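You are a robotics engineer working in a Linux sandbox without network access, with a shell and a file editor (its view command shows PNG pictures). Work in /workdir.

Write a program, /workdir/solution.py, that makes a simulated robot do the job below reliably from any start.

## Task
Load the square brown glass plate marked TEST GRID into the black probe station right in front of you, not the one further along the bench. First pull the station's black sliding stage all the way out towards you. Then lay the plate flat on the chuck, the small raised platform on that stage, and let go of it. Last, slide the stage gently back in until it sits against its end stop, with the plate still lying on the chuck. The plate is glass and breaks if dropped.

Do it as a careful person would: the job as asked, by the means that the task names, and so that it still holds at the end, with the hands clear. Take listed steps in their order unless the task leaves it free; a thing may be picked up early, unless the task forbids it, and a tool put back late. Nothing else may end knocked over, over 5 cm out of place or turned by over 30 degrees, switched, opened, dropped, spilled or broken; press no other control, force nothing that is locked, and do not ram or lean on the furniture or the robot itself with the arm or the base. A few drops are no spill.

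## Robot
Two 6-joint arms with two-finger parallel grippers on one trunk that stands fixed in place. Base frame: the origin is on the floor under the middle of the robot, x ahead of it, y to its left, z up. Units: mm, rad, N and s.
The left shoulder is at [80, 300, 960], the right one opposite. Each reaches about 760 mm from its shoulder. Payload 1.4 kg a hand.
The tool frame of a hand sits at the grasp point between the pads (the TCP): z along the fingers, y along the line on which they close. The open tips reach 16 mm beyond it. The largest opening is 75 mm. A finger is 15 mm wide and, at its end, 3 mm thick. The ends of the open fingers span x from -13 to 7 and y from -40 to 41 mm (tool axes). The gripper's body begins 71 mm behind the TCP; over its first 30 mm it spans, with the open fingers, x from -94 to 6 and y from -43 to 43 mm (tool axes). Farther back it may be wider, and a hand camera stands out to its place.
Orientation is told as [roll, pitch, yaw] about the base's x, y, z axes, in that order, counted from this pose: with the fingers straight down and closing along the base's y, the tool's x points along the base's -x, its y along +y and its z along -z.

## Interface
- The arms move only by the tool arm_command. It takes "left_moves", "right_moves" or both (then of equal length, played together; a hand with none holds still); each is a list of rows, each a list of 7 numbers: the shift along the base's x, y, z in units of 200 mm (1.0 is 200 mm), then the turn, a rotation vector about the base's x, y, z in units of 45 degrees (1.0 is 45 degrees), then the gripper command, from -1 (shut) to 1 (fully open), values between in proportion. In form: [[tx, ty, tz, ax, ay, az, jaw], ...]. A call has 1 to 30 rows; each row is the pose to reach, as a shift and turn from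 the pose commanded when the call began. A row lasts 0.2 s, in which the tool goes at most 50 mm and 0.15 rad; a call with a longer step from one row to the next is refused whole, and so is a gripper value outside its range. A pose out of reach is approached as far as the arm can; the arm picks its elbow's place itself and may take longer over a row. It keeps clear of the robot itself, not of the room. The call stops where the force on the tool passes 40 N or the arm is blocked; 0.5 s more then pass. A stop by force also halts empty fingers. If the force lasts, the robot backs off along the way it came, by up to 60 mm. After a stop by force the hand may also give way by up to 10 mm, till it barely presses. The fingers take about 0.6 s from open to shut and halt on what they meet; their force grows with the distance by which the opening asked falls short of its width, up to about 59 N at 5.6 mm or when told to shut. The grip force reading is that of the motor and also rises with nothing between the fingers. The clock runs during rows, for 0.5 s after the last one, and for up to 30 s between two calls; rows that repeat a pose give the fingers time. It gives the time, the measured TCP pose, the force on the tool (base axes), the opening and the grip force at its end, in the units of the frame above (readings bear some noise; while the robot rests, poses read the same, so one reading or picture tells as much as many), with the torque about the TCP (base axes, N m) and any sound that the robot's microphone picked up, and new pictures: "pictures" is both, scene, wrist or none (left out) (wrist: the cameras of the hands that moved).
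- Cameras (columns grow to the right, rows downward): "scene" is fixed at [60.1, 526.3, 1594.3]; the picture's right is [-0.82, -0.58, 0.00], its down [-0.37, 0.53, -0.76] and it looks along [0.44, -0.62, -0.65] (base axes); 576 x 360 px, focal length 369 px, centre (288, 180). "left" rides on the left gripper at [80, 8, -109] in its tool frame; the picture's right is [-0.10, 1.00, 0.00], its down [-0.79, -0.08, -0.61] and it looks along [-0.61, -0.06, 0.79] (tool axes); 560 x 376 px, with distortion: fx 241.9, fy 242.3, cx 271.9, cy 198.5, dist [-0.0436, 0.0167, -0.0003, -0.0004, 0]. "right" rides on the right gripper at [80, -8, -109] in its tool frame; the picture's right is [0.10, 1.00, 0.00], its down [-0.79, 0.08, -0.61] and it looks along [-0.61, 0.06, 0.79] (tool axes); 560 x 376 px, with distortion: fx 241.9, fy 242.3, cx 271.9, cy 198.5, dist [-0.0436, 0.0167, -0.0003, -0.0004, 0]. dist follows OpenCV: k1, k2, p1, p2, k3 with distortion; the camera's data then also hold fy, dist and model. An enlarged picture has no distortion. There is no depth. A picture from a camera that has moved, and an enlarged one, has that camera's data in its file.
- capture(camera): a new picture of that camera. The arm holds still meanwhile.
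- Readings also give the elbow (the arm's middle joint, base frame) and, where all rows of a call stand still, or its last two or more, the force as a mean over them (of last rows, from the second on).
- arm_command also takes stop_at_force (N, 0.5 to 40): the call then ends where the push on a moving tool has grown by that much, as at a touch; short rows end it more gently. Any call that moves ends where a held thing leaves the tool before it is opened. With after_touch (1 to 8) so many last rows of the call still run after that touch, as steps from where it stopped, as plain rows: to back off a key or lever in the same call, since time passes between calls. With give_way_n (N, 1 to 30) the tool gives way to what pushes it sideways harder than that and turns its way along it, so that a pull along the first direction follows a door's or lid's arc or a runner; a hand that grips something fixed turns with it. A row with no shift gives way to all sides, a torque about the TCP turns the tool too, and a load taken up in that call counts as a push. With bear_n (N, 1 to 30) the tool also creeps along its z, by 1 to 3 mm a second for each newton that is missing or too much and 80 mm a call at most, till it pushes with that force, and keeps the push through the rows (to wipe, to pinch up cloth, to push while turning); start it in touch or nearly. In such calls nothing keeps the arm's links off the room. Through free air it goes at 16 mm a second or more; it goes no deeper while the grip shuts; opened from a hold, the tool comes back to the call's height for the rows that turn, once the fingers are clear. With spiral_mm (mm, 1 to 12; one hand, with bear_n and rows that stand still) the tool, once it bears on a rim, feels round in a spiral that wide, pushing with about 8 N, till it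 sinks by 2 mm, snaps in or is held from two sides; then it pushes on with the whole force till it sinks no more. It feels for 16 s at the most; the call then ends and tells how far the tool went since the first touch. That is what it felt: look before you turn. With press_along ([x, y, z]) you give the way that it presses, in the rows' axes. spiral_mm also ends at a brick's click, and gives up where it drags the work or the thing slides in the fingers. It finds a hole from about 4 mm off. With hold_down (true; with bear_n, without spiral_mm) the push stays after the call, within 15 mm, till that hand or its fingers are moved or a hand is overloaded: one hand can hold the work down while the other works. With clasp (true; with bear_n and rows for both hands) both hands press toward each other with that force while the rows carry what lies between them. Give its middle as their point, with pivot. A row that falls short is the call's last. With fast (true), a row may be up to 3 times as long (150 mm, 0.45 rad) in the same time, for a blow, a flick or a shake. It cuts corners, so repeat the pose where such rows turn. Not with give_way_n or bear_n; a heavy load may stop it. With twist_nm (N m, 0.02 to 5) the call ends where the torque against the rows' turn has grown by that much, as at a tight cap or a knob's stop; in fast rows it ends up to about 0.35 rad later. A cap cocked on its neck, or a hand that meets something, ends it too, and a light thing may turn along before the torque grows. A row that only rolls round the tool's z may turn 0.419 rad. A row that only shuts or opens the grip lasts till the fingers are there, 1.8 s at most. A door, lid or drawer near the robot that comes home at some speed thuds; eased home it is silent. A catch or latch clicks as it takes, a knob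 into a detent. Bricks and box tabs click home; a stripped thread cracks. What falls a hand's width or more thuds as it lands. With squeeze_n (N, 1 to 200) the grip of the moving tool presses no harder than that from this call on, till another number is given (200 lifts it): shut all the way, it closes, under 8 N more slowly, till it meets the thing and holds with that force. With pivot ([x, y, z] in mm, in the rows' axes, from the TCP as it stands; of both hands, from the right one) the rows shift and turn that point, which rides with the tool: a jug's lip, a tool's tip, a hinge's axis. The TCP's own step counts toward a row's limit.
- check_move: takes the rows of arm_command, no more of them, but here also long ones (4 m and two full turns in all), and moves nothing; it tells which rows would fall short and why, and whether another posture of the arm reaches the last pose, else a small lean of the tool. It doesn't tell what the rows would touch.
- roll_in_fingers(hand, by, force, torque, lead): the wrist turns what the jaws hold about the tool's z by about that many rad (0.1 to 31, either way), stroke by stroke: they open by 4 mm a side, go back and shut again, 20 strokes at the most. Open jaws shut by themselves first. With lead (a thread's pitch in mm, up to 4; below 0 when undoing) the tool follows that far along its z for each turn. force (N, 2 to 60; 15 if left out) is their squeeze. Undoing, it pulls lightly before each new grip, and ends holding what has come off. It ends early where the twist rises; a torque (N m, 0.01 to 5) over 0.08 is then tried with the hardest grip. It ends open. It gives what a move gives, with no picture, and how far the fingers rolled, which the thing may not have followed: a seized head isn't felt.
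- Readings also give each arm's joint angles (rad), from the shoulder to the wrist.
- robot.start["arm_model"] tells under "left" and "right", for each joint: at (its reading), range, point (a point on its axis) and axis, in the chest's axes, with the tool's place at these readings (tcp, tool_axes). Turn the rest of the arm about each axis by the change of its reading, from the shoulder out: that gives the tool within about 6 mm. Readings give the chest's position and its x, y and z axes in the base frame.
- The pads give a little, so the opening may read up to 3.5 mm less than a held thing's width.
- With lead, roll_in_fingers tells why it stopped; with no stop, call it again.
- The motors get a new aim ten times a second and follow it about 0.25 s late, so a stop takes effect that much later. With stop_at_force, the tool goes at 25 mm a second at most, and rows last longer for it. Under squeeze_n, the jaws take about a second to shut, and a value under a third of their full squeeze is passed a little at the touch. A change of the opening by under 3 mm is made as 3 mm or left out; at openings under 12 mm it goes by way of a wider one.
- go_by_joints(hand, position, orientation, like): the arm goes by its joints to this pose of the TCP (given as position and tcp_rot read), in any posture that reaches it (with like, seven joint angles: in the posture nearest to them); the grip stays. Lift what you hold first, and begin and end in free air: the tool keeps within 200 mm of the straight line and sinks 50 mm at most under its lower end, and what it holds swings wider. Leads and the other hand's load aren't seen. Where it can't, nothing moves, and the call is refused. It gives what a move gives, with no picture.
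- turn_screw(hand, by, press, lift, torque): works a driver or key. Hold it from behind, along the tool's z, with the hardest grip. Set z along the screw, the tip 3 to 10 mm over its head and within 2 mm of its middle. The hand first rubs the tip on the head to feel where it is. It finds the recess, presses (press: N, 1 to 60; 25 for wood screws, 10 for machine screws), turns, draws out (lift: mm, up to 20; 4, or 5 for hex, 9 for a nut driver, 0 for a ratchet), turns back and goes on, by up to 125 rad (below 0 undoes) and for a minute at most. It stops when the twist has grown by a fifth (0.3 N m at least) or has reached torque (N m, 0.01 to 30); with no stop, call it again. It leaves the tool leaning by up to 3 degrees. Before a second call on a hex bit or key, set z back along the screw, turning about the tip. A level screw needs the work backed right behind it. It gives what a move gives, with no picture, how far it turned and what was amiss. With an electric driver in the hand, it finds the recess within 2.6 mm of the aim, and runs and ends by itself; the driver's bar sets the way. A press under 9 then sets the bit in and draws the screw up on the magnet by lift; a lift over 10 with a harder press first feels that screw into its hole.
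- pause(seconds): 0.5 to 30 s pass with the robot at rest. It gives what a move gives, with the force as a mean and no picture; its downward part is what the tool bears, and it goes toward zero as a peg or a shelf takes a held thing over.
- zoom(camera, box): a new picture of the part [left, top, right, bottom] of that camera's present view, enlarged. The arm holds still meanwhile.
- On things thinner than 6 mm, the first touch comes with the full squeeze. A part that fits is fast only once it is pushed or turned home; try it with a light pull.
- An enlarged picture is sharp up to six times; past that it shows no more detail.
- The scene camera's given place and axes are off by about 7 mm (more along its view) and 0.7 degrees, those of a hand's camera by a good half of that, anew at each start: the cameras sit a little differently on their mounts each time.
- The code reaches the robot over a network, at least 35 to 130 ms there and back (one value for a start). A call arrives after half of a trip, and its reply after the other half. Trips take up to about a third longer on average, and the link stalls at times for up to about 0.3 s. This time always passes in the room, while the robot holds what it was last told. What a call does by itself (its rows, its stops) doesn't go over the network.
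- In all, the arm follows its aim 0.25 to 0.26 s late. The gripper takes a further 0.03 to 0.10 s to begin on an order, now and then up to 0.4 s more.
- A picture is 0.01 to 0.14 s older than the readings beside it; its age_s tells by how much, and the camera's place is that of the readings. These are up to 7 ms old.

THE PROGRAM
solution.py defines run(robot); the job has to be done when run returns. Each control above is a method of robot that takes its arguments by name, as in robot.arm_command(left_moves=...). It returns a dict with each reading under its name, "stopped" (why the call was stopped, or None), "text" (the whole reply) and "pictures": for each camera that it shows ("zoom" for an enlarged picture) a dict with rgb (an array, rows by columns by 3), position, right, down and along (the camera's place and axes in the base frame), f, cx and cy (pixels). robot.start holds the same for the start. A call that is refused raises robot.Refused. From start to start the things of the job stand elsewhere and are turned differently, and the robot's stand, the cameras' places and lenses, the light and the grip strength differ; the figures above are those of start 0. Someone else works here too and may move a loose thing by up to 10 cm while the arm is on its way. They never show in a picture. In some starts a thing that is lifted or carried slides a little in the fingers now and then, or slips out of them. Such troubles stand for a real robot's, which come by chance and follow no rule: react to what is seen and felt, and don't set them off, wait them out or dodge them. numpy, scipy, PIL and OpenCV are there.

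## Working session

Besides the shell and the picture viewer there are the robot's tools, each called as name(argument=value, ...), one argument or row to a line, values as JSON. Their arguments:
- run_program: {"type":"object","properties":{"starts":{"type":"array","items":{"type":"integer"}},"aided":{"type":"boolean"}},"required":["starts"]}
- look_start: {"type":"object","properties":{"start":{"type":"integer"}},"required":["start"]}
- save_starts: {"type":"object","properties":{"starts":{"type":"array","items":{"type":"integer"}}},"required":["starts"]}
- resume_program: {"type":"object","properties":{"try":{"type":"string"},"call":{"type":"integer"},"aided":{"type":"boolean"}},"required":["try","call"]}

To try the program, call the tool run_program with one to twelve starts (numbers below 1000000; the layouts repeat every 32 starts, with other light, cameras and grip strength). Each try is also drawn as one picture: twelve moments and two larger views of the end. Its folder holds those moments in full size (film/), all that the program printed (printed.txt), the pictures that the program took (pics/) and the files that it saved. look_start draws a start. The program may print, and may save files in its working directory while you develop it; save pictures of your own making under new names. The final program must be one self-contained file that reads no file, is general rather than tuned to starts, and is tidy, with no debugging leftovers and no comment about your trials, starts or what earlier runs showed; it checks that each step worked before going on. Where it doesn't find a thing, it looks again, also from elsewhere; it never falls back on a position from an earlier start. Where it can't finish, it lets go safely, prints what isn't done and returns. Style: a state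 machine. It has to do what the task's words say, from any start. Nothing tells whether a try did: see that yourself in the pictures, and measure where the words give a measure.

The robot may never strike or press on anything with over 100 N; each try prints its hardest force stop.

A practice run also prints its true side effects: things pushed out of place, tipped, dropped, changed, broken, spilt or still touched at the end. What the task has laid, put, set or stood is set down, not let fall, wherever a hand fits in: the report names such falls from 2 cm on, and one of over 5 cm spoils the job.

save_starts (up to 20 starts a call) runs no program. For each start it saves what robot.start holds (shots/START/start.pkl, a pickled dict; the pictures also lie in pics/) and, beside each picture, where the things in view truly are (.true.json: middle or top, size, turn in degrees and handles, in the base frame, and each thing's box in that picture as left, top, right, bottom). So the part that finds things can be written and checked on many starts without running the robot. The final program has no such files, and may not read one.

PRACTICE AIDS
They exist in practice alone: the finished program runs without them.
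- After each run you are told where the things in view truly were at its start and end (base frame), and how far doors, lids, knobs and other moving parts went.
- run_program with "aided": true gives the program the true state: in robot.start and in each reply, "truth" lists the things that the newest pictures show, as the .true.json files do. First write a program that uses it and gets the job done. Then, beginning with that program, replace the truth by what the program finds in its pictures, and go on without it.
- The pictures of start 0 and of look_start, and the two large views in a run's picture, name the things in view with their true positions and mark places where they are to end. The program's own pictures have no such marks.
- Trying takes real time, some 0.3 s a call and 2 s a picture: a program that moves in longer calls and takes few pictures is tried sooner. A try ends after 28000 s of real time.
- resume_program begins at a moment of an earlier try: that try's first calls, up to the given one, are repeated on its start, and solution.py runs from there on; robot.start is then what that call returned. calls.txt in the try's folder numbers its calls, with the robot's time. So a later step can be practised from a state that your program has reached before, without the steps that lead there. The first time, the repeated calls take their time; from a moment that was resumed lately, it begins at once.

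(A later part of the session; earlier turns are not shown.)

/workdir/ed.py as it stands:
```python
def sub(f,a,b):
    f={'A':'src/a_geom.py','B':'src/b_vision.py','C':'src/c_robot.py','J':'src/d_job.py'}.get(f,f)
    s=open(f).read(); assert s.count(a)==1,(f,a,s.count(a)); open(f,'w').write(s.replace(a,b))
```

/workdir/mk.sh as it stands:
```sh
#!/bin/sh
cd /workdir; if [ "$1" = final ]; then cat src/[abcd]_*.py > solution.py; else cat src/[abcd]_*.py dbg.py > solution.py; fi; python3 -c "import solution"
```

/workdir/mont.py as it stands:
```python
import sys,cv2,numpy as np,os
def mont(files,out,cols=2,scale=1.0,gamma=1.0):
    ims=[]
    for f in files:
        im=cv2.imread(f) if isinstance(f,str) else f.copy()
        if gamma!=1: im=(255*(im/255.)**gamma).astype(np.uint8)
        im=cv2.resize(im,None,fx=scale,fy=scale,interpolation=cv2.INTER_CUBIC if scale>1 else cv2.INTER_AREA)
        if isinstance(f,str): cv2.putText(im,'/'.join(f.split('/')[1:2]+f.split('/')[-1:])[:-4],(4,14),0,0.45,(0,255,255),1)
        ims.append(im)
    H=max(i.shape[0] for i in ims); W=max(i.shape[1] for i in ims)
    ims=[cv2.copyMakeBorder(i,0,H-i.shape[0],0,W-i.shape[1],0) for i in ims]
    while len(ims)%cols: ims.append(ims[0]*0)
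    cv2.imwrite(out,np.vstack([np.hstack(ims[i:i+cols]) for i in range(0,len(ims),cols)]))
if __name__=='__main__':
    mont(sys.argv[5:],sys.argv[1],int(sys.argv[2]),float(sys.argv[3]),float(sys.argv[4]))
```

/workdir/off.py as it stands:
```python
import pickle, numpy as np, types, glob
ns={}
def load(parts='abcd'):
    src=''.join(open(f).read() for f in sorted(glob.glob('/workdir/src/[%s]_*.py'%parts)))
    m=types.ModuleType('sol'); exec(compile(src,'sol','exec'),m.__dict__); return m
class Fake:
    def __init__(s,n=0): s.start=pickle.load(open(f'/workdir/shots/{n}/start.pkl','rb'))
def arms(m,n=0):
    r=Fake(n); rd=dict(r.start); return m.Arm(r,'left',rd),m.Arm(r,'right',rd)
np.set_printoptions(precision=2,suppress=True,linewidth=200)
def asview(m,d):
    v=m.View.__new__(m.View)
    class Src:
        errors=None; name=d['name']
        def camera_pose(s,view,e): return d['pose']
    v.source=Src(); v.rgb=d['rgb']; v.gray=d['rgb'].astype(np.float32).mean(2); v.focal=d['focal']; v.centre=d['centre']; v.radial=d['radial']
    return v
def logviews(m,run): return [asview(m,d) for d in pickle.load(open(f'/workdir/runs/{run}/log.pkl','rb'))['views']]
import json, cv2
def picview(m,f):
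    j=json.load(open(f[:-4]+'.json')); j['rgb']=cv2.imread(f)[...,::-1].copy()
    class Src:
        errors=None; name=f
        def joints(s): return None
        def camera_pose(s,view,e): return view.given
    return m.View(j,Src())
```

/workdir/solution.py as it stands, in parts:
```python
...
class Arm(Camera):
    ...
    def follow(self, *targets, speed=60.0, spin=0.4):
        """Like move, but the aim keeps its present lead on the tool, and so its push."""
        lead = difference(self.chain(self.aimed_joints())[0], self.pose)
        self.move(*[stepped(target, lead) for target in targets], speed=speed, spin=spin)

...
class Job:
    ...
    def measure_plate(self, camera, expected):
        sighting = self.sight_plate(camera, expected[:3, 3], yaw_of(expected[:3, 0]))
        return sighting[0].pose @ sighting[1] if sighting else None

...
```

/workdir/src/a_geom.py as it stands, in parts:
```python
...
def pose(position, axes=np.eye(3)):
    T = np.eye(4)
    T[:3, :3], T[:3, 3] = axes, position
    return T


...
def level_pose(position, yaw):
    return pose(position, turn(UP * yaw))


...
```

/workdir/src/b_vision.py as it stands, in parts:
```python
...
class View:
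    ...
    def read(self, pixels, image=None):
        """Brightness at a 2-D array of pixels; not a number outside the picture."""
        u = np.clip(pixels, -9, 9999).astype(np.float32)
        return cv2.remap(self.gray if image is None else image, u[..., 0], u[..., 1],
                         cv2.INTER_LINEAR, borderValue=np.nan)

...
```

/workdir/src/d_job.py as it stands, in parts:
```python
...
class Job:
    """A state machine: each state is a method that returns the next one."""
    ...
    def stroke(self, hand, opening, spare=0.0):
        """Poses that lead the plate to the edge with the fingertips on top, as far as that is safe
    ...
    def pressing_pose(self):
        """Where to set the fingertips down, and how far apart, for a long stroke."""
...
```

```bash
cd /workdir && grep -n "" runs/031_start70/notes.txt | sed -n '/plate right v23 /,/plate right v28 /p;/plate right v43 /,/plate right v57 /p' | cut -c1-160; grep -n "edge \[" runs/031_start70/notes.txt | cut -c1-70; tail -3 runs/031_start70/notes.txt; cat vw.py
```

```text
101:  plate right v23 [ 522.8 -136.9  899.8] yaw 83.7 tilt [ 0.1 -0.1] 
102:  capture right v24
103:  edge [ 494.8 -136.7  897.8] yaw -0.4 tilt [0. 0.]
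104:== done find_edge t98 out 190.0 
105:  press [ 522.8 -136.9  916.2] 72.0 yaw -18 dip 46 [ -0.5 -78.3   0. ] 29.0 9
106:    . r 13 t101 [ 518.2 -133.3  943.4] lag [-1.1 -1.8 -7.3] [-0.5  0.6 -0.6] F [-1.3 -0.2  1.7] gap 72.0 0.0 
107:    . r 1 t102 [ 517.3 -134.1  933.8] lag [-1.4 -2.7 -4.9] [-0.7  0.3 -0.7] F [-0.2 -0.1  1. ] gap 72.0 0.1 
108:  plate right v25 [ 520.  -137.8  900. ] yaw 83.4 tilt [ 0.1 -0.4] 
109:    . r 7 t104 [ 523.  -131.3  916.5] lag [-16.1  -0.3 -20.8] [-0.6  4.5  0.8] F [3.5 2.1 6.5] gap 72.0 0.1 
110:  plate right v26 [ 520.6 -135.1  899. ] yaw 84.2 tilt [ 0.3 -0.6] 
111:    . r 16 t108 [ 512.2 -201.8  916.5] lag [ -7.8  -9.4 -20.7] [-1.5  3.1 -0.9] F [1.3 2.8 7.8] gap 71.8 0.0 
112:  plate right v27 [ 522.1 -139.6  899.9] yaw 83.9 tilt [ 0.1 -0.1] 
113:    . r 5 t110 [ 512.  -201.   917.6] lag [ 0.2 -0.8  0.9] [-0.  -0.1 -0.3] F [-1.1  1.  -0.8] gap 72.0 0.1 
114:    . r 4 t111 [ 497.5 -203.8  956. ] lag [ 1.5 -1.4  7.6] [ 0.2 -1.  -0.2] F [-0.1 -0.4 -3. ] gap 72.0 0.1 
115:== done slide_plate t111 out 190.0 
116:    . r 7 t113 [ 399.3 -300.3 1089.3] lag [0.7 0.3 0.7] [ 0.5 -0.   0. ] F [-4.7  3.6 -5. ] gap 75.1 0.1 
117:  plate right v28 [ 524.7 -137.3  899.9] yaw 83.9 tilt [ 0.1 -0. ] 
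165:  plate right v43 [ 530.8 -137.6  900.1] yaw 84.0 tilt [ 0.1 -0.1] 
166:  capture right v44
167:  edge [ 495.3 -137.4  898.1] yaw -0.4 tilt [0. 0.]
168:== done find_edge t159 out 190.0 
169:  press [ 532.4 -137.5  917. ] 72.0 yaw 2 dip 52 [ -8.  -77.6   0. ] 29.0 9
170:    . r 10 t162 [ 526.5 -136.9  943.8] lag [-0.  -0.9 -6.9] [-0.4  0.7 -0.5] F [-3.5 -0.7  1. ] gap 72.0 0.1 
171:    . r 1 t163 [ 525.8 -138.   934.4] lag [ 0.6 -0.7 -4.3] [-0.3  0.5 -0.3] F [-1.4  0.1  1.2] gap 72.0 0.1 
172:  plate right v45 [ 527.7 -137.8  900.2] yaw 84.0 tilt [ 0.1 -0.4] 
173:    . r 7 t165 [ 527.4 -136.3  917.3] lag [-11.6  -1.8 -20.8] [-0.7  3.4  0.3] F [3.4 1.8 5.4] gap 72.0 0.0 
174:  plate right v46 [ 530.4 -135.7  899.7] yaw 84.1 tilt [ 0.2 -0.5] 
175:    . r 14 t169 [ 523.4 -211.9  917. ] lag [-14.   -6.6 -20.7] [-1.3  4.8 -0.7] F [-4.   1.2  1.5] gap 72.0 0.0 
176:  plate right v47 [ 538.8 -203.6  899.6] yaw 89.1 tilt [ 0.2 -0.2] 
177:    . r 2 t170 [ 523.3 -211.9  917.3] lag [-18.   -6.6 -21. ] [-1.2  4.9 -0.7] F [4.1 2.5 3.7] gap 72.0 0.1 
178:  plate right v48 [ 538.8 -203.6  900. ] yaw 89.1 tilt [ 0.2 -0.2] 
179:    . r 2 t171 [ 521.  -212.1  917.5] lag [-19.7  -6.3 -21.3] [-1.3  5.2 -0.7] F [5.4 0.7 2.8] gap 72.0 0.0 
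180:  plate right v49 [ 537.  -204.1  900.1] yaw 89.4 tilt [ 0.2 -0.1] 
181:    . r 1 t172 [ 519.6 -212.8  917.6] lag [-20.1  -5.5 -21.4] [-1.3  5.2 -0.6] F [5.9 1.9 2.8] gap 72.0 0.1 
182:  plate right v50 [ 535.6 -204.2  900.2] yaw 89.5 tilt [ 0.2 -0.2] 
183:    . r 6 t174 [ 519.5 -212.3  918.6] lag [ 0.1 -0.5  1. ] [-0.1  0.1 -0.2] F [5.3 0.3 1.1] gap 72.0 0.0 
184:    . r 4 t176 [ 506.4 -218.3  956.8] lag [ 1.2 -1.   7.9] [ 0.1 -1.   0.1] F [ 0.3  0.7 -2.7] gap 72.0 0.1 
185:== done slide_plate t176 out 190.0 
186:    . r 6 t178 [ 400.3 -300.  1085.7] lag [-0.4 -0.   4.4] [ 0.4 -0.8  0.4] F [-3.8  2.7 -4.7] gap 75.1 0.2 
187:  plate right v51 [ 538.6 -202.4  900.5] yaw 89.5 tilt [ 0.1 -0.1] 
188:  capture right v52
189:  edge [ 494.1 -202.1  898.5] yaw -0.4 tilt [0. 0.]
190:== done find_edge t178 out 190.0 
191:  press [ 540.3 -202.4  917.4] 72.0 yaw -0 dip 52 [-16.5   0.1  -0. ] 0.0 9
192:    . r 8 t180 [ 536.7 -203.2  943.9] lag [-2.4  0.9 -6.6] [-0.3  0.7 -0.3] F [-3.7 -1.1  1.5] gap 72.0 0.0 
193:    . r 1 t181 [ 533.9 -203.6  936.3] lag [-1.9  2.1 -5.4] [-0.3  0.7 -0.4] F [-2.3 -1.2  1.7] gap 72.0 0.1 
194:  plate right v53 [ 535.7 -201.1  900.1] yaw 89.6 tilt [ 0.1 -0.2] 
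195:    . r 7 t183 [ 535.9 -202.7  917.1] lag [-12.3   0.4 -20.1] [-0.4  3.3  0.1] F [3.9 0.5 6.3] gap 72.0 0.1 
196:  plate right v54 [ 538.7 -200.2  899.9] yaw 89.5 tilt [ 0.1 -0.3] 
197:    . r 8 t186 [ 527.9 -202.1  917.3] lag [-20.7  -0.1 -20.6] [-0.5  5.1  0.1] F [5.6 0.9 2.8] gap 72.0 0.0 
198:  plate right v55 [ 532.2 -199.5  900.2] yaw 88.8 tilt [ 0.2 -0.4] 
199:    . r 12 t189 [ 513.4 -223.5  917.1] lag [-14.9   4.1 -20.4] [0.  4.9 1.6] F [-3.  -1.4  2.8] gap 71.8 0.1 
200:  plate right v56 [ 523.2 -218.3  899.7] yaw 97.8 tilt [ 0.2 -0.2] 
201:    . r 5 t190 [ 513.  -223.9  918.5] lag [0.4 0.4 0.6] [-0.  -0.1 -0.3] F [ 0.5  0.1 -1. ] gap 72.0 0.2 
202:    . r 4 t192 [ 498.8 -229.7  955.6] lag [1.9 1.1 8.6] [ 0.2 -1.   0.1] F [-0.6  0.9 -2.4] gap 72.0 0.0 
203:== done slide_plate t192 out 190.0 
204:    . r 5 t194 [ 401.3 -300.  1083.5] lag [-1.4  0.   6.5] [ 0.  -0.9  0.4] F [ 0.5  0.9 -1.7] gap 75.1 0.0 
205:  plate right v57 [ 526.2 -220.   900.6] yaw 97.5 tilt [ 0.1 -0. ] 
79:  edge [ 494.1 -126.4  898. ] yaw 0.1 tilt [0. 0.]
83:  edge [ 493.6 -126.8  898.8] yaw -0.9 tilt [0. 0.]
103:  edge [ 494.8 -136.7  897.8] yaw -0.4 tilt [0. 0.]
119:  edge [ 495.2 -137.1  897.9] yaw -0.4 tilt [0. 0.]
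135:  edge [ 495.4 -136.8  897.8] yaw -0.4 tilt [0. 0.]
151:  edge [ 494.4 -136.6  898. ] yaw -0.4 tilt [0. 0.]
167:  edge [ 495.3 -137.4  898.1] yaw -0.4 tilt [0. 0.]
189:  edge [ 494.1 -202.1  898.5] yaw -0.4 tilt [0. 0.]
207:  edge [ 494.2 -219.8  898.6] yaw -0.4 tilt [0. 0.]
227:  edge [ 493.7 -224.2  898.6] yaw -0.4 tilt [0. 0.]
247:  edge [ 494.3 -227.3  897.9] yaw -0.4 tilt [0. 0.]
errors left [ 1.5 -0.6 -7.7] [-0.3  0.5  0.4 -0.1 -0.2  0.6  2.6 -0.4 -1. ]
errors right [-0.1  0.1 -0.8] [-0.3 -0.3 -0.2 -0.4  0.2  0.3  1.7  0.1  1.3]
errors scene [ -2.5  -1.5 -20.4] [-0.1 -0.7  0.3]
import pickle,sys,cv2,numpy as np
from mont import mont
def views(run): return pickle.load(open(f'/workdir/runs/{run}/log.pkl','rb'))['views']
if __name__=='__main__':
    V=views(sys.argv[1]); idx=[int(i) for i in sys.argv[5:]]
    ims=[]
    for i in idx:
        im=V[i]['rgb'][...,::-1].copy(); im=(255*(im/255.)**float(sys.argv[4])).astype(np.uint8); cv2.putText(im,str(i),(4,14),0,0.5,(0,255,255),1); ims.append(im)
    mont(ims,'v/m.png',int(sys.argv[2]),float(sys.argv[3]))
    print(len(V),[(i,v['name'],v['rgb'].shape[:2],int(v['focal'][0])) for i,v in enumerate(V)] if len(idx)==1 else '')
```

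```bash
cd /workdir && python3 vw.py 031_start70 3 0.7 0.7 25 26 27 45 46 47 && cat dr.py && python3 - <<'E'
import glob,re
# presses by dip over all recent runs: hand travel against plate travel on the first stroke
import numpy as np
num=lambda l:np.array([float(v) for v in re.search(r'\[([^\]]*)\]',l).group(1).split()])
for d in sorted(glob.glob('runs/02[0-7]_*')+glob.glob('runs/03*')):
    try: L=open(d+'/notes.txt').read().split('\n')
    except: continue
    for i,l in enumerate(L):
        if l.startswith('  press'):
            seq=[]
            for k in range(i+1,len(L)):
                if L[k].startswith(('==','  !')): break
                if L[k].startswith('  plate right') and 'None' not in L[k]: seq.append((num(L[k-1]),num(L[k])))
            if len(seq)>2:
                h=(seq[2][0]-seq[1][0])[:2]; p=(seq[2][1]-seq[1][1])[:2]
                if np.linalg.norm(h)>15: print(d[5:],re.search(r'\] (\S+ yaw \S+ dip \d+)',l).group(1),'hand',h.round(),'plate',p.round(),'ratio %.2f'%(p@h/(h@h)))
E
```

```text
84 
import sys,glob,re,numpy as np
num=lambda s:[float(x) for x in re.findall(r'-?\d+\.?\d*',s)]
for pat in sys.argv[1:]:
  for d in sorted(glob.glob('/workdir/runs/%s*'%pat)):
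    try: L=open(d+'/notes.txt').read().split('\n')
    except: continue
    print('##',d.split('/')[-1]); on=False
    for l in L:
        if l.startswith('  press'): on=True; hand=None; plate=None; print(l[:130]); last=None
        elif l.startswith('== done slide') or l.startswith('  !'): on=False; l.startswith('  !') and print(l[:120])
        elif on and l.startswith('    . r'):
            n=num(l[8:].replace(' t',' ')); last=(np.array(n[2:5]),n[5:8],n[8:11],n[11:14])
        elif on and l.startswith('  plate right') and 'None' not in l:
            n=num(l.split('[',1)[1]); p=np.array(n[:4])
            if hand is not None: print('     hand',(last[0]-hand).round(),'plate',(p-plate)[[0,1,3]].round(),'lag',last[1],last[2],'F',last[3])
            hand,plate=last[0],p
        elif l.startswith('  edge'): print(l[:50])
023_start0 72.0 yaw 16 dip 52 hand [-41.  27.] plate [-31.  23.] ratio 0.79
023_start16 72.0 yaw 5 dip 52 hand [-59.  76.] plate [-55.  75.] ratio 0.96
023_start19 72.0 yaw 24 dip 52 hand [-64. 139.] plate [-55. 133.] ratio 0.94
023_start20 72.0 yaw 24 dip 52 hand [-35.  65.] plate [-28.  60.] ratio 0.90
024_start1 72.0 yaw -14 dip 52 hand [-29.  67.] plate [-27.  68.] ratio 1.01
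024_start16 72.0 yaw 5 dip 52 hand [-58.  75.] plate [-52.  73.] ratio 0.95
025_start34 72.0 yaw 20 dip 52 hand [-29.  -3.] plate [-16.  -7.] ratio 0.58
025_start34 72.0 yaw 6 dip 52 hand [-5. 19.] plate [-0. 18.] ratio 0.88
025_start35 72.0 yaw -6 dip 52 hand [-67. 107.] plate [-68. 107.] ratio 1.00
025_start40 72.0 yaw -11 dip 52 hand [-94.  21.] plate [-84.  22.] ratio 0.89
025_start41 72.0 yaw 22 dip 52 hand [-82.  20.] plate [-59.  15.] ratio 0.73
025_start41 72.0 yaw 12 dip 52 hand [-20.  22.] plate [-15.  19.] ratio 0.80
025_start42 72.0 yaw -14 dip 52 hand [-62. 143.] plate [-64. 143.] ratio 1.01
025_start44 72.0 yaw -1 dip 52 hand [-41.  35.] plate [-40.  35.] ratio 0.99
025_start45 72.0 yaw -14 dip 52 hand [-95.   1.] plate [-76.   2.] ratio 0.80
025_start45 72.0 yaw -10 dip 52 hand [-12.  15.] plate [-5. 16.] ratio 0.82
025_start46 72.0 yaw 6 dip 52 hand [-29.  63.] plate [-23.  62.] ratio 0.94
026_start37 72.0 yaw 0 dip 52 hand [-24.   0.] plate [-20.   0.] ratio 0.84
026_start42 72.0 yaw -13 dip 52 hand [-105.   82.] plate [-104.   85.] ratio 1.01
026_start47 72.0 yaw -4 dip 52 hand [-32.  59.] plate [-30.  59.] ratio 0.99
026_start50 72.0 yaw -14 dip 52 hand [-68. 193.] plate [-68. 196.] ratio 1.01
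026_start53 72.0 yaw 18 dip 52 hand [-38.  40.] plate [-26.  34.] ratio 0.78
026_start54 72.0 yaw -5 dip 52 hand [-94.  13.] plate [-91.  14.] ratio 0.97
027_start55 72.0 yaw 5 dip 52 hand [-66.  -8.] plate [-65.  -8.] ratio 0.99
027_start56 72.0 yaw -2 dip 52 hand [-70. 133.] plate [-69. 133.] ratio 1.00
027_start57 72.0 yaw -24 dip 52 hand [-128.   34.] plate [-106.   40.] ratio 0.85
027_start57 72.0 yaw -17 dip 52 hand [-19.  21.] plate [-9. 26.] ratio 0.86
027_start58 72.0 yaw 1 dip 52 hand [-85.  55.] plate [-82.  55.] ratio 0.98
027_start59 72.0 yaw 3 dip 52 hand [-79. 146.] plate [-77. 145.] ratio 0.99
027_start60 72.0 yaw 16 dip 52 hand [-53.  73.] plate [-40.  70.] ratio 0.89
027_start61 72.0 yaw -21 dip 52 hand [-70.  71.] plate [-54.  74.] ratio 0.91
027_start61 72.0 yaw -14 dip 52 hand [-18.   7.] plate [-10.   9.] ratio 0.64
027_start62 72.0 yaw 3 dip 52 hand [-40.  99.] plate [-38.  99.] ratio 0.99
027_start63 72.0 yaw 15 dip 52 hand [-110.    0.] plate [-107.   -2.] ratio 0.97
030_start60 72.0 yaw 16 dip 52 hand [-55.  74.] plate [-40.  72.] ratio 0.88
030_start60 72.0 yaw 9 dip 52 hand [-6. 23.] plate [-3. 23.] ratio 0.94
030_start64 72.0 yaw 16 dip 52 hand [-39.  24.] plate [-28.  21.] ratio 0.75
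030_start65 72.0 yaw -14 dip 52 hand [-86.  18.] plate [-80.  20.] ratio 0.94
030_start66 72.0 yaw 20 dip 52 hand [-30.  -6.] plate [-18. -10.] ratio 0.65
030_start67 72.0 yaw -6 dip 52 hand [-77. 181.] plate [-76. 181.] ratio 1.00
030_start68 72.0 yaw 20 dip 52 hand [-40. 112.] plate [-26. 108.] ratio 0.92
030_start68 72.0 yaw 8 dip 52 hand [-11.  23.] plate [-6. 21.] ratio 0.85
031_start65 72.0 yaw -14 dip 52 hand [-85.  16.] plate [-80.  19.] ratio 0.95
031_start69 72.0 yaw -0 dip 52 hand [-24.   1.] plate [-21.   0.] ratio 0.88
031_start70 72.0 yaw 19 dip 52 hand [-21.   2.] plate [-18.   4.] ratio 0.85
031_start70 72.0 yaw -18 dip 46 hand [-11. -70.] plate [ 2. -4.] ratio 0.06
031_start70 72.0 yaw -18 dip 46 hand [-12. -70.] plate [ 1. -5.] ratio 0.06
031_start70 72.0 yaw -18 dip 46 hand [-14. -68.] plate [ 2. -4.] ratio 0.06
031_start70 72.0 yaw -18 dip 46 hand [-13. -68.] plate [ 2. -5.] ratio 0.07
031_start70 72.0 yaw 2 dip 52 hand [ -4. -76.] plate [  8. -68.] ratio 0.89
031_start71 72.0 yaw -4 dip 52 hand [-105.   82.] plate [-105.   82.] ratio 1.00
031_start72 72.0 yaw -10 dip 52 hand [-21.  69.] plate [-21.  69.] ratio 1.00
031_start73 72.0 yaw 23 dip 52 hand [-81.  18.] plate [-50.  12.] ratio 0.63
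031_start73 72.0 yaw 20 dip 52 hand [-29.  22.] plate [-21.  17.] ratio 0.75
031_start74 72.0 yaw -13 dip 52 hand [-62. 139.] plate [-61. 140.] ratio 1.00
031_start76 72.0 yaw -1 dip 52 hand [-43.  36.] plate [-41.  35.] ratio 0.97
```

View /workdir/v/m.png

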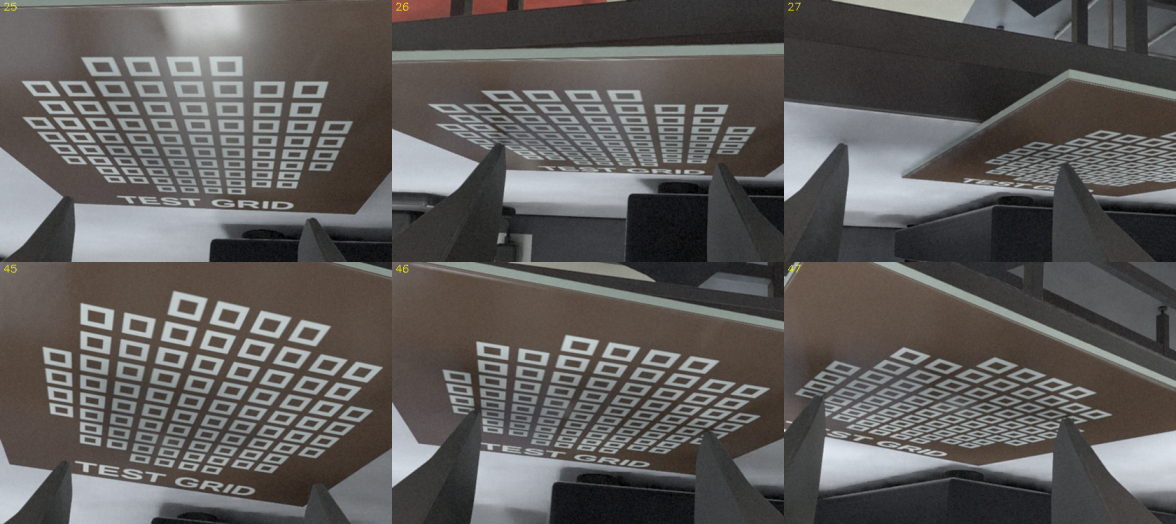

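```bash
cd /workdir && grep -h "^  press" runs/*/notes.txt | grep -o "\] [0-9.]* yaw.*dip [0-9]*" | awk '{print $2,"dip",$NF}' | sort | uniq -c; grep -l "^  press.*\] 0.0 yaw\|^  press.*dip 4[0-9]" runs/*/notes.txt; ls *.py; cat > offpress.py <<'E'
import sys,itertools,collections
from off import *
from multiprocessing import Pool
m=load()
def job():
    return m.Job(type('R',(Fake,),{'Refused':Exception})(0))
def one(a):
    sx,sy,d,y,yaw=a
    J=JJ; J.station=m.pose([sx,sy,1105.]); J.edge=m.pose([sx-313.,y,900]); J.plate=m.level_pose([sx-313.+d,y,902],np.radians(yaw))
    out=[]
    for styles in STY:
        m.PRESS_STYLES=styles
        try:
            t,o=J.pressing_pose(); out.append((int(o),int(round(np.degrees(np.arcsin(-t[2,2])))),len(J.stroke(t,o,8))))
        except m.Trouble: out.append(None)
    return a,out
JJ=job()
STY=[((72.0,(52,46),0),(0.0,(52,),0),(0.0,(36,),90)),((72.0,(52,58),0),(0.0,(52,58),0),(0.0,(36,),90))]
if __name__=='__main__':
    cases=[(sx,sy,d,sy+dy,yaw) for sx,sy in ((760,40),(810,-10),(810,90)) for d in (28,60,100,140,180) for dy in (-120,-170,-220,-270,-360) for yaw in (0,45) if not (d>75 and dy>-200)]
    with Pool() as p:
        for a,o in p.imap(one,cases):
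            if o[0]!=(72,52,9) or o[1]!=o[0]: print(a,o)
E
time python3 offpress.py
```

```text
     18 72.0 dip 46
    128 72.0 dip 52
runs/016_start6/notes.txt
runs/031_start70/notes.txt
aik.py
dbg.py
dr.py
e1.py
e2.py
e3.py
e4.py
e5.py
e6.py
ed.py
kin.py
lib0.py
mont.py
off.py
rect.py
sm.py
solution.py
t1.py
t10.py
t11.py
t12.py
t13.py
t14.py
t15.py
t16.py
t17.py
t18.py
t19.py
t2.py
t20.py
t21.py
t22.py
t23.py
t24.py
t25.py
t26.py
t27.py
t28.py
t29.py
t3.py
t30.py
t31.py
t32.py
t33.py
t4.py
t5.py
t6.py
t7.py
t7b.py
t8.py
t9.py
tab.py
vis.py
vw.py
(760, 40, 28, -80, 0) [(0, 52, 9), (0, 52, 9)]
(760, 40, 28, -80, 45) [(0, 52, 9), (0, 52, 9)]
(760, 40, 60, -80, 0) [(0, 52, 8), (0, 52, 8)]
(760, 40, 60, -80, 45) [(0, 52, 8), (0, 52, 8)]
(760, 40, 100, -180, 0) [(72, 46, 9), (72, 52, 7)]
(760, 40, 100, -180, 45) [(72, 46, 9), (72, 52, 8)]
(760, 40, 140, -180, 0) [(72, 46, 6), (0, 58, 9)]
(760, 40, 140, -180, 45) [(0, 52, 9), (0, 58, 9)]
(760, 40, 180, -180, 0) [(0, 52, 9), (0, 52, 9)]
(760, 40, 180, -180, 45) [(0, 52, 9), (0, 52, 9)]
(810, -10, 28, -130, 0) [(0, 52, 9), (0, 52, 9)]
(810, -10, 28, -130, 45) [(0, 52, 9), (0, 52, 9)]
(810, -10, 60, -130, 0) [(0, 52, 8), (0, 52, 8)]
(810, -10, 60, -130, 45) [(0, 52, 8), (0, 52, 8)]
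(810, -10, 100, -230, 0) [(72, 46, 9), (72, 52, 7)]
(810, -10, 100, -230, 45) [(72, 46, 9), (72, 52, 8)]
(810, -10, 140, -230, 0) [(72, 46, 6), (0, 52, 9)]
(810, -10, 140, -230, 45) [(0, 52, 9), (0, 52, 9)]
(810, -10, 180, -230, 0) [(0, 52, 8), (0, 52, 8)]
(810, -10, 180, -230, 45) [(0, 52, 8), (0, 52, 8)]
(810, -10, 180, -280, 0) [(72, 46, 9), (72, 52, 8)]
(810, -10, 180, -280, 45) [(72, 46, 9), (72, 52, 8)]
(810, -10, 180, -370, 0) [(72, 46, 9), (72, 52, 8)]
(810, -10, 180, -370, 45) [(72, 46, 9), (72, 52, 8)]
(810, 90, 28, -30, 0) [(0, 52, 9), (0, 52, 9)]
(810, 90, 28, -30, 45) [(0, 52, 9), (0, 52, 9)]
(810, 90, 60, -30, 0) [(0, 52, 8), (0, 52, 8)]
(810, 90, 60, -30, 45) [(0, 52, 8), (0, 52, 8)]
(810, 90, 100, -130, 0) [(72, 46, 9), (72, 52, 7)]
(810, 90, 100, -130, 45) [(72, 46, 9), (72, 52, 8)]
(810, 90, 140, -130, 0) [(72, 46, 6), (0, 52, 9)]
(810, 90, 140, -130, 45) [(0, 52, 9), (0, 52, 9)]
(810, 90, 180, -130, 0) [(0, 52, 7), (0, 52, 7)]
(810, 90, 180, -130, 45) [(0, 52, 7), (0, 52, 7)]
(810, 90, 180, -180, 0) [(72, 46, 8), (72, 52, 7)]
(810, 90, 180, -180, 45) [(72, 46, 9), (72, 52, 8)]
(810, 90, 180, -270, 0) [(72, 46, 9), (72, 52, 8)]
(810, 90, 180, -270, 45) [(72, 46, 9), (72, 52, 8)]
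real	0m7.791s
user	0m14.448s
sys	0m0.130s
```

```bash
cd /workdir && python3 dr.py 016_start6 | grep -v edge | cut -c1-150 | head -60; grep -h "truly, at the start" -r runs/016_start6/ 2>/dev/null | cut -c1-200; python3 - <<'E'
import json,glob
rows=[]
for n in range(32):
    try:
        t=json.load(open(glob.glob(f'/workdir/shots/{n}/pics/*scene.true.json')[0]))
    except Exception as e: continue
    th=t if isinstance(t,list) else t.get('things',t)
    g={x['name']:x for x in th}
    try:
        p=g['photomask']['middle']; c=g['probe station 2 chuck top']['top'] if 'probe station 2 chuck top' in g else g['probe station 2 chuck']['top']
        rows.append((n,round(p[0]-c[0]+313),round(p[1]-c[1])))
    except Exception as e: print(n,list(g)[:4],e); break
print(rows)
E
```

```text
## 016_start6
  press [ 530.1 -144.   917.2] 72.0 yaw -11 dip 46 [-139.1  -90.6    0. ] 19.0 8
     hand [ 18.   4. -18.] plate [3. 1. 2.] lag [-10.4, -4.9, -21.3] [-1.2, 3.6, 0.1] F [2.7, 2.4, 3.7]
  press [ 536.8 -147.8  916.8] 72.0 yaw -3 dip 46 [-32.3 -86.7   0. ] 37.0 8
     hand [ 16.   4. -18.] plate [3. 0. 1.] lag [-9.0, -4.7, -21.6] [-1.2, 3.3, -0.2] F [1.5, 0.9, 3.9]
     hand [-19. -89.  -3.] plate [ 0. -1.  0.] lag [-12.2, -5.2, -19.0] [-0.5, 4.3, -0.8] F [0.3, 0.5, 1.7]
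  press [ 540.4 -147.   917.5] 72.0 yaw -2 dip 46 [-35.3 -87.6   0. ] 36.0 8
     hand [ 15.   4. -17.] plate [3. 1. 1.] lag [-8.6, -3.8, -20.4] [-1.0, 3.2, -0.1] F [-3.1, -1.4, 2.6]
  press [ 543.9 -146.2  916.9] 72.0 yaw -1 dip 46 [-38.8 -88.7   0. ] 35.0 8
     hand [ 17.   3. -17.] plate [-0. -2.  1.] lag [-10.4, -3.4, -21.2] [-1.0, 3.7, -0.1] F [1.2, 2.5, 3.8]
  press [ 544.2 -145.8  917. ] 72.0 yaw -1 dip 46 [-39.3 -89.2   0. ] 34.0 8
     hand [ 14.   4. -17.] plate [-1. -0.  0.] lag [-8.8, -4.1, -20.9] [-1.1, 3.4, 0.2] F [-3.0, -0.6, 4.4]
  press [ 544.4 -146.   916.9] 72.0 yaw -1 dip 46 [-39.8 -89.1   0. ] 34.0 8
     hand [ 17.   4. -17.] plate [-0. -1.  1.] lag [-10.7, -3.9, -21.2] [-1.0, 3.6, 0.1] F [4.3, 2.0, 4.0]
  press [ 544.6 -145.9  916.8] 72.0 yaw -0 dip 46 [-39.8 -89.3   0. ] 33.0 8
     hand [ 16.   4. -17.] plate [-0. -0.  1.] lag [-8.5, -3.4, -21.1] [-1.0, 3.3, 0.2] F [3.3, 2.3, 4.2]
  press [ 545.4 -145.6  916.8] 72.0 yaw 1 dip 46 [-39.3 -89.9   0. ] 31.0 8
     hand [ 15.   3. -19.] plate [ 0. -2.  0.] lag [-8.3, -2.8, -21.1] [-1.0, 3.2, 0.1] F [1.0, 0.7, 4.5]
  press [ 545.6 -146.1  916.9] 72.0 yaw 1 dip 46 [-39.8 -89.5   0. ] 31.0 8
     hand [ 16.   3. -18.] plate [-0. -1.  1.] lag [-8.9, -4.1, -21.0] [-1.2, 3.2, -0.0] F [0.2, 1.3, 5.5]
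  press [ 545.9 -145.6  917.1] 72.0 yaw 1 dip 46 [-39.8 -90.1   0. ] 30.0 8
     hand [ 14.   3. -19.] plate [ 0. -1.  0.] lag [-8.1, -2.4, -20.4] [-0.7, 2.9, 0.1] F [-3.2, -2.1, 3.0]
  press [ 546.2 -145.8  917.3] 72.0 yaw 2 dip 46 [-38.5 -89.9   0. ] 30.0 8
     hand [ 14.   4. -18.] plate [-0. -1.  1.] lag [-7.8, -3.5, -20.8] [-1.0, 2.9, 0.1] F [0.1, 0.5, 4.0]
  press [ 546.5 -146.1  916.9] 72.0 yaw 2 dip 46 [-38.5 -89.7   0. ] 29.0 8
     hand [ 15.   3. -17.] plate [-0. -1.  1.] lag [-7.6, -3.5, -20.9] [-0.9, 2.7, 0.1] F [-0.5, -0.1, 4.6]
  press [ 546.7 -145.4  917.1] 72.0 yaw 3 dip 46 [-38.  -90.5   0. ] 28.0 8
     hand [ 16.   4. -17.] plate [-0. -1.  1.] lag [-8.4, -3.9, -21.1] [-1.1, 3.2, 0.1] F [2.1, 0.8, 3.2]
  press [ 547.1 -146.2  917.2] 72.0 yaw 4 dip 46 [-38.5 -89.9   0. ] 27.0 8
     hand [ 15.   4. -20.] plate [ 0. -2.  1.] lag [-7.3, -2.6, -20.6] [-0.7, 2.8, 0.1] F [-0.1, 0.8, 3.6]
0 ['probe station 2 stage', 'photomask', 'probe station 2 chuck', 'breakdown tester lead'] 'middle'
[]
```

```bash
cd /workdir && python3 - <<'E'
import glob,re,numpy as np
num=lambda l:np.array([float(v) for v in re.search(r'\[([^\]]*)\]',l).group(1).split()])
for d in sorted(glob.glob('runs/0[123]*')):
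    try: L=open(d+'/notes.txt').read().split('\n')
    except: continue
    if 'no longer where' not in open(d+'/printed.txt').read(): continue
    i=[k for k,l in enumerate(L) if 'no longer where' in l][0]
    a=[l for l in L[:i] if l.startswith('  press')]; b=[l for l in L[i:] if l.startswith('  plate') and 'None' not in l]
    p=[l for l in L[:L.index(a[-1])] if l.startswith('  plate') and 'None' not in l][-1] if a else None
    if p and b: print(d[5:],num(p)[:2].round(),(num(b[0])-num(p))[:2].round())
E
cat > offpress2.py <<'E'
from offpress import *
import offpress
offpress.STY[:]=[((72.0,(57,52),0),(0.0,(57,52),0),(0.0,(36,),90))]
if __name__=='__main__':
  for sx,sy in ((760,40),(810,-10),(810,90)):
    ds=(28,60,100,140,180,210,240); ys=(-120,-170,-220,-270,-320,-380,-440,-500)
    with Pool() as p: R=p.map(one,[(sx,sy,d,sy+dy,20) for d in ds for dy in ys])
    print(sx,sy,ys)
    for k,d in enumerate(ds): print('%4d'%d,' '.join('%-8s'%('-' if o[0] is None else '%d/%d/%d'%o[0]) for a,o in R[k*len(ys):(k+1)*len(ys)]))
E
python3 offpress2.py
```

```text
016_start7 [ 646. -334.] [-48. -71.]
019_start20 [ 532. -312.] [ 54. -58.]
023_start19 [ 527. -335.] [ 25. -55.]
024_start1 [ 622. -268.] [-58. -58.]
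025_start40 [ 553. -325.] [78. 54.]
026_start42 [ 619. -399.] [42. 57.]
026_start50 [ 631. -358.] [-21. -90.]
027_start57 [ 555. -325.] [58. 37.]
027_start59 [ 546. -317.] [ 14. -79.]
027_start63 [ 570. -275.] [36. 41.]
030_start67 [ 551. -358.] [  8. -75.]
030_start68 [ 629. -314.] [-50. -52.]
760 40 (-120, -170, -220, -270, -320, -380, -440, -500)
  28 0/52/9   72/57/9  72/57/9  72/57/9  72/57/9  72/57/9  72/57/9  72/57/9 
  60 0/57/8   72/52/9  72/57/9  72/57/9  72/57/9  72/57/9  72/57/9  72/57/9 
 100 0/52/6   72/52/5  72/57/7  72/57/9  72/57/9  72/57/9  72/57/9  72/57/9 
 140 0/36/6   0/36/9   72/57/5  72/57/9  72/57/9  72/57/9  72/57/9  72/57/9 
 180 -        0/36/9   0/57/9   72/57/9  72/57/9  72/57/9  72/57/9  72/52/9 
 210 -        0/36/9   0/52/9   72/52/9  72/52/9  72/52/9  72/52/9  72/52/8 
 240 -        0/36/8   0/52/8   72/52/8  72/52/8  72/52/8  72/52/8  0/52/7  
810 -10 (-120, -170, -220, -270, -320, -380, -440, -500)
  28 0/52/9   72/57/9  72/57/9  72/57/9  72/57/9  72/57/9  72/57/9  72/57/9 
  60 0/57/8   72/52/9  72/57/9  72/57/9  72/57/9  72/57/9  72/57/9  72/57/9 
 100 0/52/6   72/52/5  72/57/7  72/57/9  72/57/9  72/57/9  72/57/9  72/57/9 
 140 0/36/6   0/36/9   72/57/5  72/57/9  72/57/9  72/57/9  72/52/9  72/52/8 
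 180 -        0/36/9   0/52/8   72/52/8  72/52/8  72/52/8  72/52/7  0/52/7  
 210 -        0/36/9   0/52/7   72/52/6  72/52/6  0/52/7   0/52/7   0/52/6  
 240 -        0/36/8   0/36/9   0/36/9   0/36/9   0/36/9   0/36/9   0/36/9  
810 90 (-120, -170, -220, -270, -320, -380, -440, -500)
  28 0/52/9   72/57/9  72/57/9  72/57/9  72/57/9  72/57/9  72/57/9  72/57/9 
  60 0/57/8   72/52/9  72/57/9  72/57/9  72/57/9  72/57/9  72/57/9  72/57/9 
 100 0/52/6   72/52/5  72/57/7  72/57/9  72/57/9  72/57/9  72/57/9  72/57/9 
 140 0/36/6   0/36/9   72/57/5  72/52/9  72/57/9  72/57/9  72/57/9  72/52/9 
 180 -        0/36/9   0/52/7   72/52/8  72/52/8  72/52/8  72/52/8  72/52/8 
 210 -        0/36/9   0/36/9   72/52/6  72/52/6  72/52/7  0/52/7   0/52/7  
 240 -        0/36/8   0/36/9   0/36/9   0/36/9   0/36/9   0/36/9   0/36/9  
```

```bash
cd /workdir && python3 - <<'E'
from ed import sub
sub('A',"PRESS_STYLES = ((72.0, (52, 46), 0), (0.0, (52,), 0), (0.0, (36,), 90))     # opening, dips, roll","PRESS_STYLES = ((72.0, (57, 52), 0), (0.0, (57, 52), 0), (0.0, (36,), 90))     # opening, dips, roll")
E
./mk.sh && cat >> solution.py <<'E'

_ALL = PRESS_STYLES; _N = [0]
_pp, _dp = Job.pressing_pose, Job.drag_plate
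def _pressing(self):
    global PRESS_STYLES
    _N[0] += 1
    PRESS_STYLES = {1: _ALL[2:], 2: _ALL[1:2]}.get(_N[0], _ALL)
    return _pp(self)
def _drag(self):
    if _N[0] > 2: return _dp(self)
    poses = self.stroke(self.right.pose, self.right.opening)
    self.right.follow(*poses[1:3], speed=50, spin=0.3)
    self.measure_plate(self.right, self.plate)
Job.pressing_pose, Job.drag_plate = _pressing, _drag
E
```

```text
(no output)
```

run_program(
  starts=[71,73],
)

```text
start 71: the program ran to its end; ended at 202 s after 162 calls; force stops 0; side effects: none; picture: runs/032_start71/film.png
truly, at the start (base frame, mm): probe station 2 stage middle [809.0, 40.0, 1009.0], slid to 0.0 (shut 0.0, open 190.0); photomask middle [640.0, -337.0, 901.0], turned -74.0 degrees; probe station 2 chuck top [810.0, 40.0, 1105.0], turned -90.0 degrees; breakdown tester lead middle [561.0, 217.0, 918.0]; ohmmeter lead middle [578.0, 248.0, 981.0]; breakdown tester range knob middle [613.0, 350.0, 947.0], turned to 0.0 degrees (shut 0.0, open 180.0); breakdown tester run button middle [620.0, 398.0, 952.0], slid to -0.0 (shut 0.0, open 4.0); probe station 2 vacuum switch middle [607.0, 165.0, 977.0], turned to -0.0 degrees (shut 0.0, open 50.0); ohmmeter range knob middle [618.0, 350.0, 1047.0], turned to 0.0 degrees (shut 0.0, open 180.0); ohmmeter run button middle [625.0, 398.0, 1052.0], slid to -0.0 (shut 0.0, open 4.0); probe station 2 ring light switch middle [607.0, -87.0, 977.0], turned to -0.0 degrees (shut 0.0, open 50.0); breakdown tester power switch middle [612.0, 542.0, 944.0], turned to -0.0 degrees (shut 0.0, open 50.0); ohmmeter power switch middle [617.0, 542.0, 1044.0], turned to -0.0 degrees (shut 0.0, open 50.0); breakdown tester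 middle [760.0, 410.0, 950.0], turned -90.0 degrees; ohmmeter middle [765.0, 410.0, 1050.0], turned -90.0 degrees
truly, at the end (base frame, mm): probe station 2 stage middle [809.0, 40.0, 1009.0], slid to -0.0 (shut 0.0, open 190.0); photomask middle [810.0, 41.0, 1106.0], turned -85.0 degrees; probe station 2 chuck top [810.0, 40.0, 1105.0], turned -90.0 degrees; ohmmeter lead middle [578.0, 248.0, 981.0]; breakdown tester lead middle [561.0, 217.0, 918.0]; probe station 2 vacuum switch middle [607.0, 165.0, 977.0], turned to -0.0 degrees (shut 0.0, open 50.0); ohmmeter range knob middle [618.0, 350.0, 1047.0], turned to 0.0 degrees (shut 0.0, open 180.0); ohmmeter run button middle [625.0, 398.0, 1052.0], slid to -0.0 (shut 0.0, open 4.0); breakdown tester range knob middle [613.0, 350.0, 947.0], turned to 0.0 degrees (shut 0.0, open 180.0); breakdown tester run button middle [620.0, 398.0, 952.0], slid to -0.0 (shut 0.0, open 4.0); computer mouse middle [620.0, -740.0, 919.0], turned -10.0 degrees; probe station 2 ring light switch middle [607.0, -87.0, 977.0], turned to -0.0 degrees (shut 0.0, open 50.0); capacitance meter power switch middle [612.0, -833.0, 944.0], turned to -0.0 degrees (shut 0.0, open 50.0); ohmmeter power switch middle [617.0, 542.0, 1044.0], turned to -0.0 degrees (shut 0.0, open 50.0)
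truly, parts that move: probe station 2 stage slides from 0 (shut) to 190 (open) mm: 0 at the start, 0 to 190 on the way, -0 at the end; breakdown tester range knob turns from 0 (shut) to 180 (open) degrees: 0 at the start, 0 to 0 on the way, 0 at the end; breakdown tester run button slides from 0 (shut) to 4 (open) mm: -0 at the start, -0 to -0 on the way, -0 at the end; probe station 2 vacuum switch turns from 0 (shut) to 50 (open) degrees: -0 at the start, -0 to -0 on the way, -0 at the end; ohmmeter range knob turns from 0 (shut) to 180 (open) degrees: 0 at the start, 0 to 0 on the way, 0 at the end; ohmmeter run button slides from 0 (shut) to 4 (open) mm: -0 at the start, -0 to -0 on the way, -0 at the end; probe station 2 ring light switch turns from 0 (shut) to 50 (open) degrees: -0 at the start, -0 to -0 on the way, -0 at the end; breakdown tester power switch turns from 0 (shut) to 50 (open) degrees: -0 at the start, -0 to -0 on the way, -0 at the end
Done.

start 73: the program ran to its end; ended at 229 s after 182 calls; force stops 0; side effects: none; picture: runs/032_start73/film.png
truly, at the start (base frame, mm): probe station 2 stage middle [759.0, 90.0, 1009.0], slid to 0.0 (shut 0.0, open 190.0); photomask middle [568.0, -263.0, 901.0], turned -28.0 degrees; probe station 2 chuck top [760.0, 90.0, 1105.0], turned -90.0 degrees; breakdown tester lead middle [511.0, 267.0, 918.0]; ohmmeter lead middle [528.0, 298.0, 980.0]; breakdown tester range knob middle [563.0, 400.0, 947.0], turned to 0.0 degrees (shut 0.0, open 180.0); breakdown tester run button middle [570.0, 448.0, 952.0], slid to -0.0 (shut 0.0, open 4.0); ohmmeter range knob middle [568.0, 400.0, 1047.0], turned to 0.0 degrees (shut 0.0, open 180.0); ohmmeter run button middle [575.0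, 448.0, 1052.0], slid to -0.0 (shut 0.0, open 4.0); probe station 2 ring light switch middle [557.0, -37.0, 977.0], turned to -0.0 degrees (shut 0.0, open 50.0); breakdown tester middle [710.0, 460.0, 950.0], turned -90.0 degrees; ohmmeter middle [715.0, 460.0, 1050.0], turned -90.0 degrees; lab stool middle [570.0, -80.0, 333.0], turned -110.0 degrees
truly, at the end (base frame, mm): probe station 2 stage middle [759.0, 90.0, 1009.0], slid to 0.0 (shut 0.0, open 190.0); photomask middle [758.0, 87.0, 1106.0], turned -83.0 degrees; probe station 2 chuck top [760.0, 90.0, 1105.0], turned -90.0 degrees; ohmmeter lead middle [528.0, 298.0, 981.0]; probe station 2 vacuum switch middle [557.0, 215.0, 977.0], turned to -0.0 degrees (shut 0.0, open 50.0); breakdown tester lead middle [511.0, 267.0, 918.0]; ohmmeter range knob middle [568.0, 400.0, 1047.0], turned to 0.0 degrees (shut 0.0, open 180.0); computer mouse middle [570.0, -690.0, 919.0], turned -10.0 degrees; ohmmeter run button middle [575.0, 448.0, 1052.0], slid to -0.0 (shut 0.0, open 4.0); breakdown tester range knob middle [563.0, 400.0, 947.0], turned to 0.0 degrees (shut 0.0, open 180.0); probe station 2 ring light switch middle [557.0, -37.0, 977.0], turned to -0.0 degrees (shut 0.0, open 50.0); capacitance meter power switch middle [562.0, -783.0, 944.0], turned to -0.0 degrees (shut 0.0, open 50.0); breakdown tester run button middle [570.0, 448.0, 952.0], slid to -0.0 (shut 0.0, open 4.0); computer monitor middle [770.0, -415.0, 1133.0], turned -90.0 degrees
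truly, parts that move: probe station 2 stage slides from 0 (shut) to 190 (open) mm: 0 at the start, 0 to 190 on the way, 0 at the end; breakdown tester range knob turns from 0 (shut) to 180 (open) degrees: 0 at the start, 0 to 0 on the way, 0 at the end; breakdown tester run button slides from 0 (shut) to 4 (open) mm: -0 at the start, -0 to -0 on the way, -0 at the end; ohmmeter range knob turns from 0 (shut) to 180 (open) degrees: 0 at the start, 0 to 0 on the way, 0 at the end; ohmmeter run button slides from 0 (shut) to 4 (open) mm: -0 at the start, -0 to -0 on the way, -0 at the end; probe station 2 ring light switch turns from 0 (shut) to 50 (open) degrees: -0 at the start, -0 to -0 on the way, -0 at the end; probe station 2 vacuum switch turns from 0 (shut) to 50 (open) degrees: -0 at the start, -0 to -0 on the way, -0 at the end; probe station 2 probe lift lever turns from 0 (shut) to 36 (open) degrees: 36 at the start, 36 to 36 on the way, 36 at the end
Done.
```

```bash
cd /workdir && python3 dr.py 032 | grep -v edge | cut -c1-150
```

```text
## 032_start71
  press [ 638.9 -339.6  909.3] 0.0 yaw -4 dip 36 [-113.4   83.2    0. ] 7.0 9
     hand [  1.  -0. -20.] plate [-0. -1. -0.] lag [-10.3, 2.4, -22.8] [0.5, 3.9, -0.0] F [2.7, -0.3, 4.1]
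     hand [-23.  17.  -0.] plate [-21.  16.  -1.] lag [-15.3, 6.1, -22.3] [0.3, 4.8, 0.7] F [5.1, -1.8, 0.1]
  press [ 628.3 -319.6  918.5] 0.0 yaw -4 dip 57 [-94.   69.8   0. ] 8.0 9
     hand [ -1.   2. -19.] plate [-0.  2.  0.] lag [-10.4, -0.2, -21.0] [0.1, 3.2, -0.1] F [5.1, -0.3, 6.7]
     hand [-14.  11.  -0.] plate [-13.  11.  -3.] lag [-20.0, 6.5, -20.2] [0.7, 5.4, 0.3] F [8.2, -0.9, 3.6]
  press [ 615.5 -310.   918.3] 72.0 yaw -6 dip 57 [-80.8  60.1   0. ] 11.0 9
     hand [  1.   2. -17.] plate [0. 1. 0.] lag [-12.5, 0.4, -20.7] [0.0, 3.4, -0.1] F [5.8, -0.7, 5.9]
     hand [-70.  57.  -1.] plate [-69.  56.   9.] lag [-23.4, 5.4, -19.2] [-0.1, 5.8, 1.2] F [5.0, 0.1, 3.1]
     hand [-12.   6.  -0.] plate [-10.   6.   1.] lag [-23.3, 4.0, -19.1] [-0.1, 5.9, 0.4] F [4.9, -1.0, 2.8]
## 032_start73
  press [ 565.4 -281.6  909.9] 0.0 yaw 23 dip 36 [-91.1  22.    0. ] -39.0 9
     hand [ -2.  -2. -18.] plate [ 0. -3. -0.] lag [-9.4, -1.1, -23.1] [-0.1, 3.9, -0.2] F [1.0, 0.6, 5.8]
     hand [-17.   4.   0.] plate [-15.   3.   0.] lag [-14.7, 0.5, -23.4] [0.1, 5.5, -0.2] F [5.1, -0.3, 1.2]
  press [ 557.6 -266.5  917.7] 0.0 yaw 23 dip 57 [-75.8  17.4   0. ] -39.0 9
     hand [ -0.  -3. -16.] plate [ 1. -3. -0.] lag [-9.4, -1.7, -21.6] [-0.4, 3.1, 0.2] F [3.3, 0.9, 6.5]
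     hand [-5.  3.  0.] plate [-4.  3.  0.] lag [-23.0, -0.1, -22.0] [-0.4, 5.9, 0.0] F [6.5, -1.2, 3.4]
  press [ 554.4 -268.6  917.5] 72.0 yaw 22 dip 57 [-72.6  19.3   0. ] -39.0 9
     hand [ -2.   0. -16.] plate [0. 0. 0.] lag [-9.1, -3.7, -21.9] [-1.0, 3.1, -0.1] F [2.1, 0.0, 6.8]
     hand [-59.  12.  -0.] plate [-46.   7. -26.] lag [-23.8, 3.9, -21.9] [-0.4, 6.4, 1.5] F [1.9, -2.0, 3.5]
     hand [-14.  -4.   0.] plate [-13.  -6.  -5.] lag [-25.8, 0.6, -22.3] [-0.4, 6.6, 0.6] F [4.0, -0.3, 5.0]
     hand [-1.  0. -0.] plate [-0.  0. -0.] lag [-26.5, -0.3, -21.9] [-0.3, 6.9, 0.5] F [6.1, 0.8, 4.0]
```

```bash
cd /workdir && ./mk.sh
```

```text
(no output)
```

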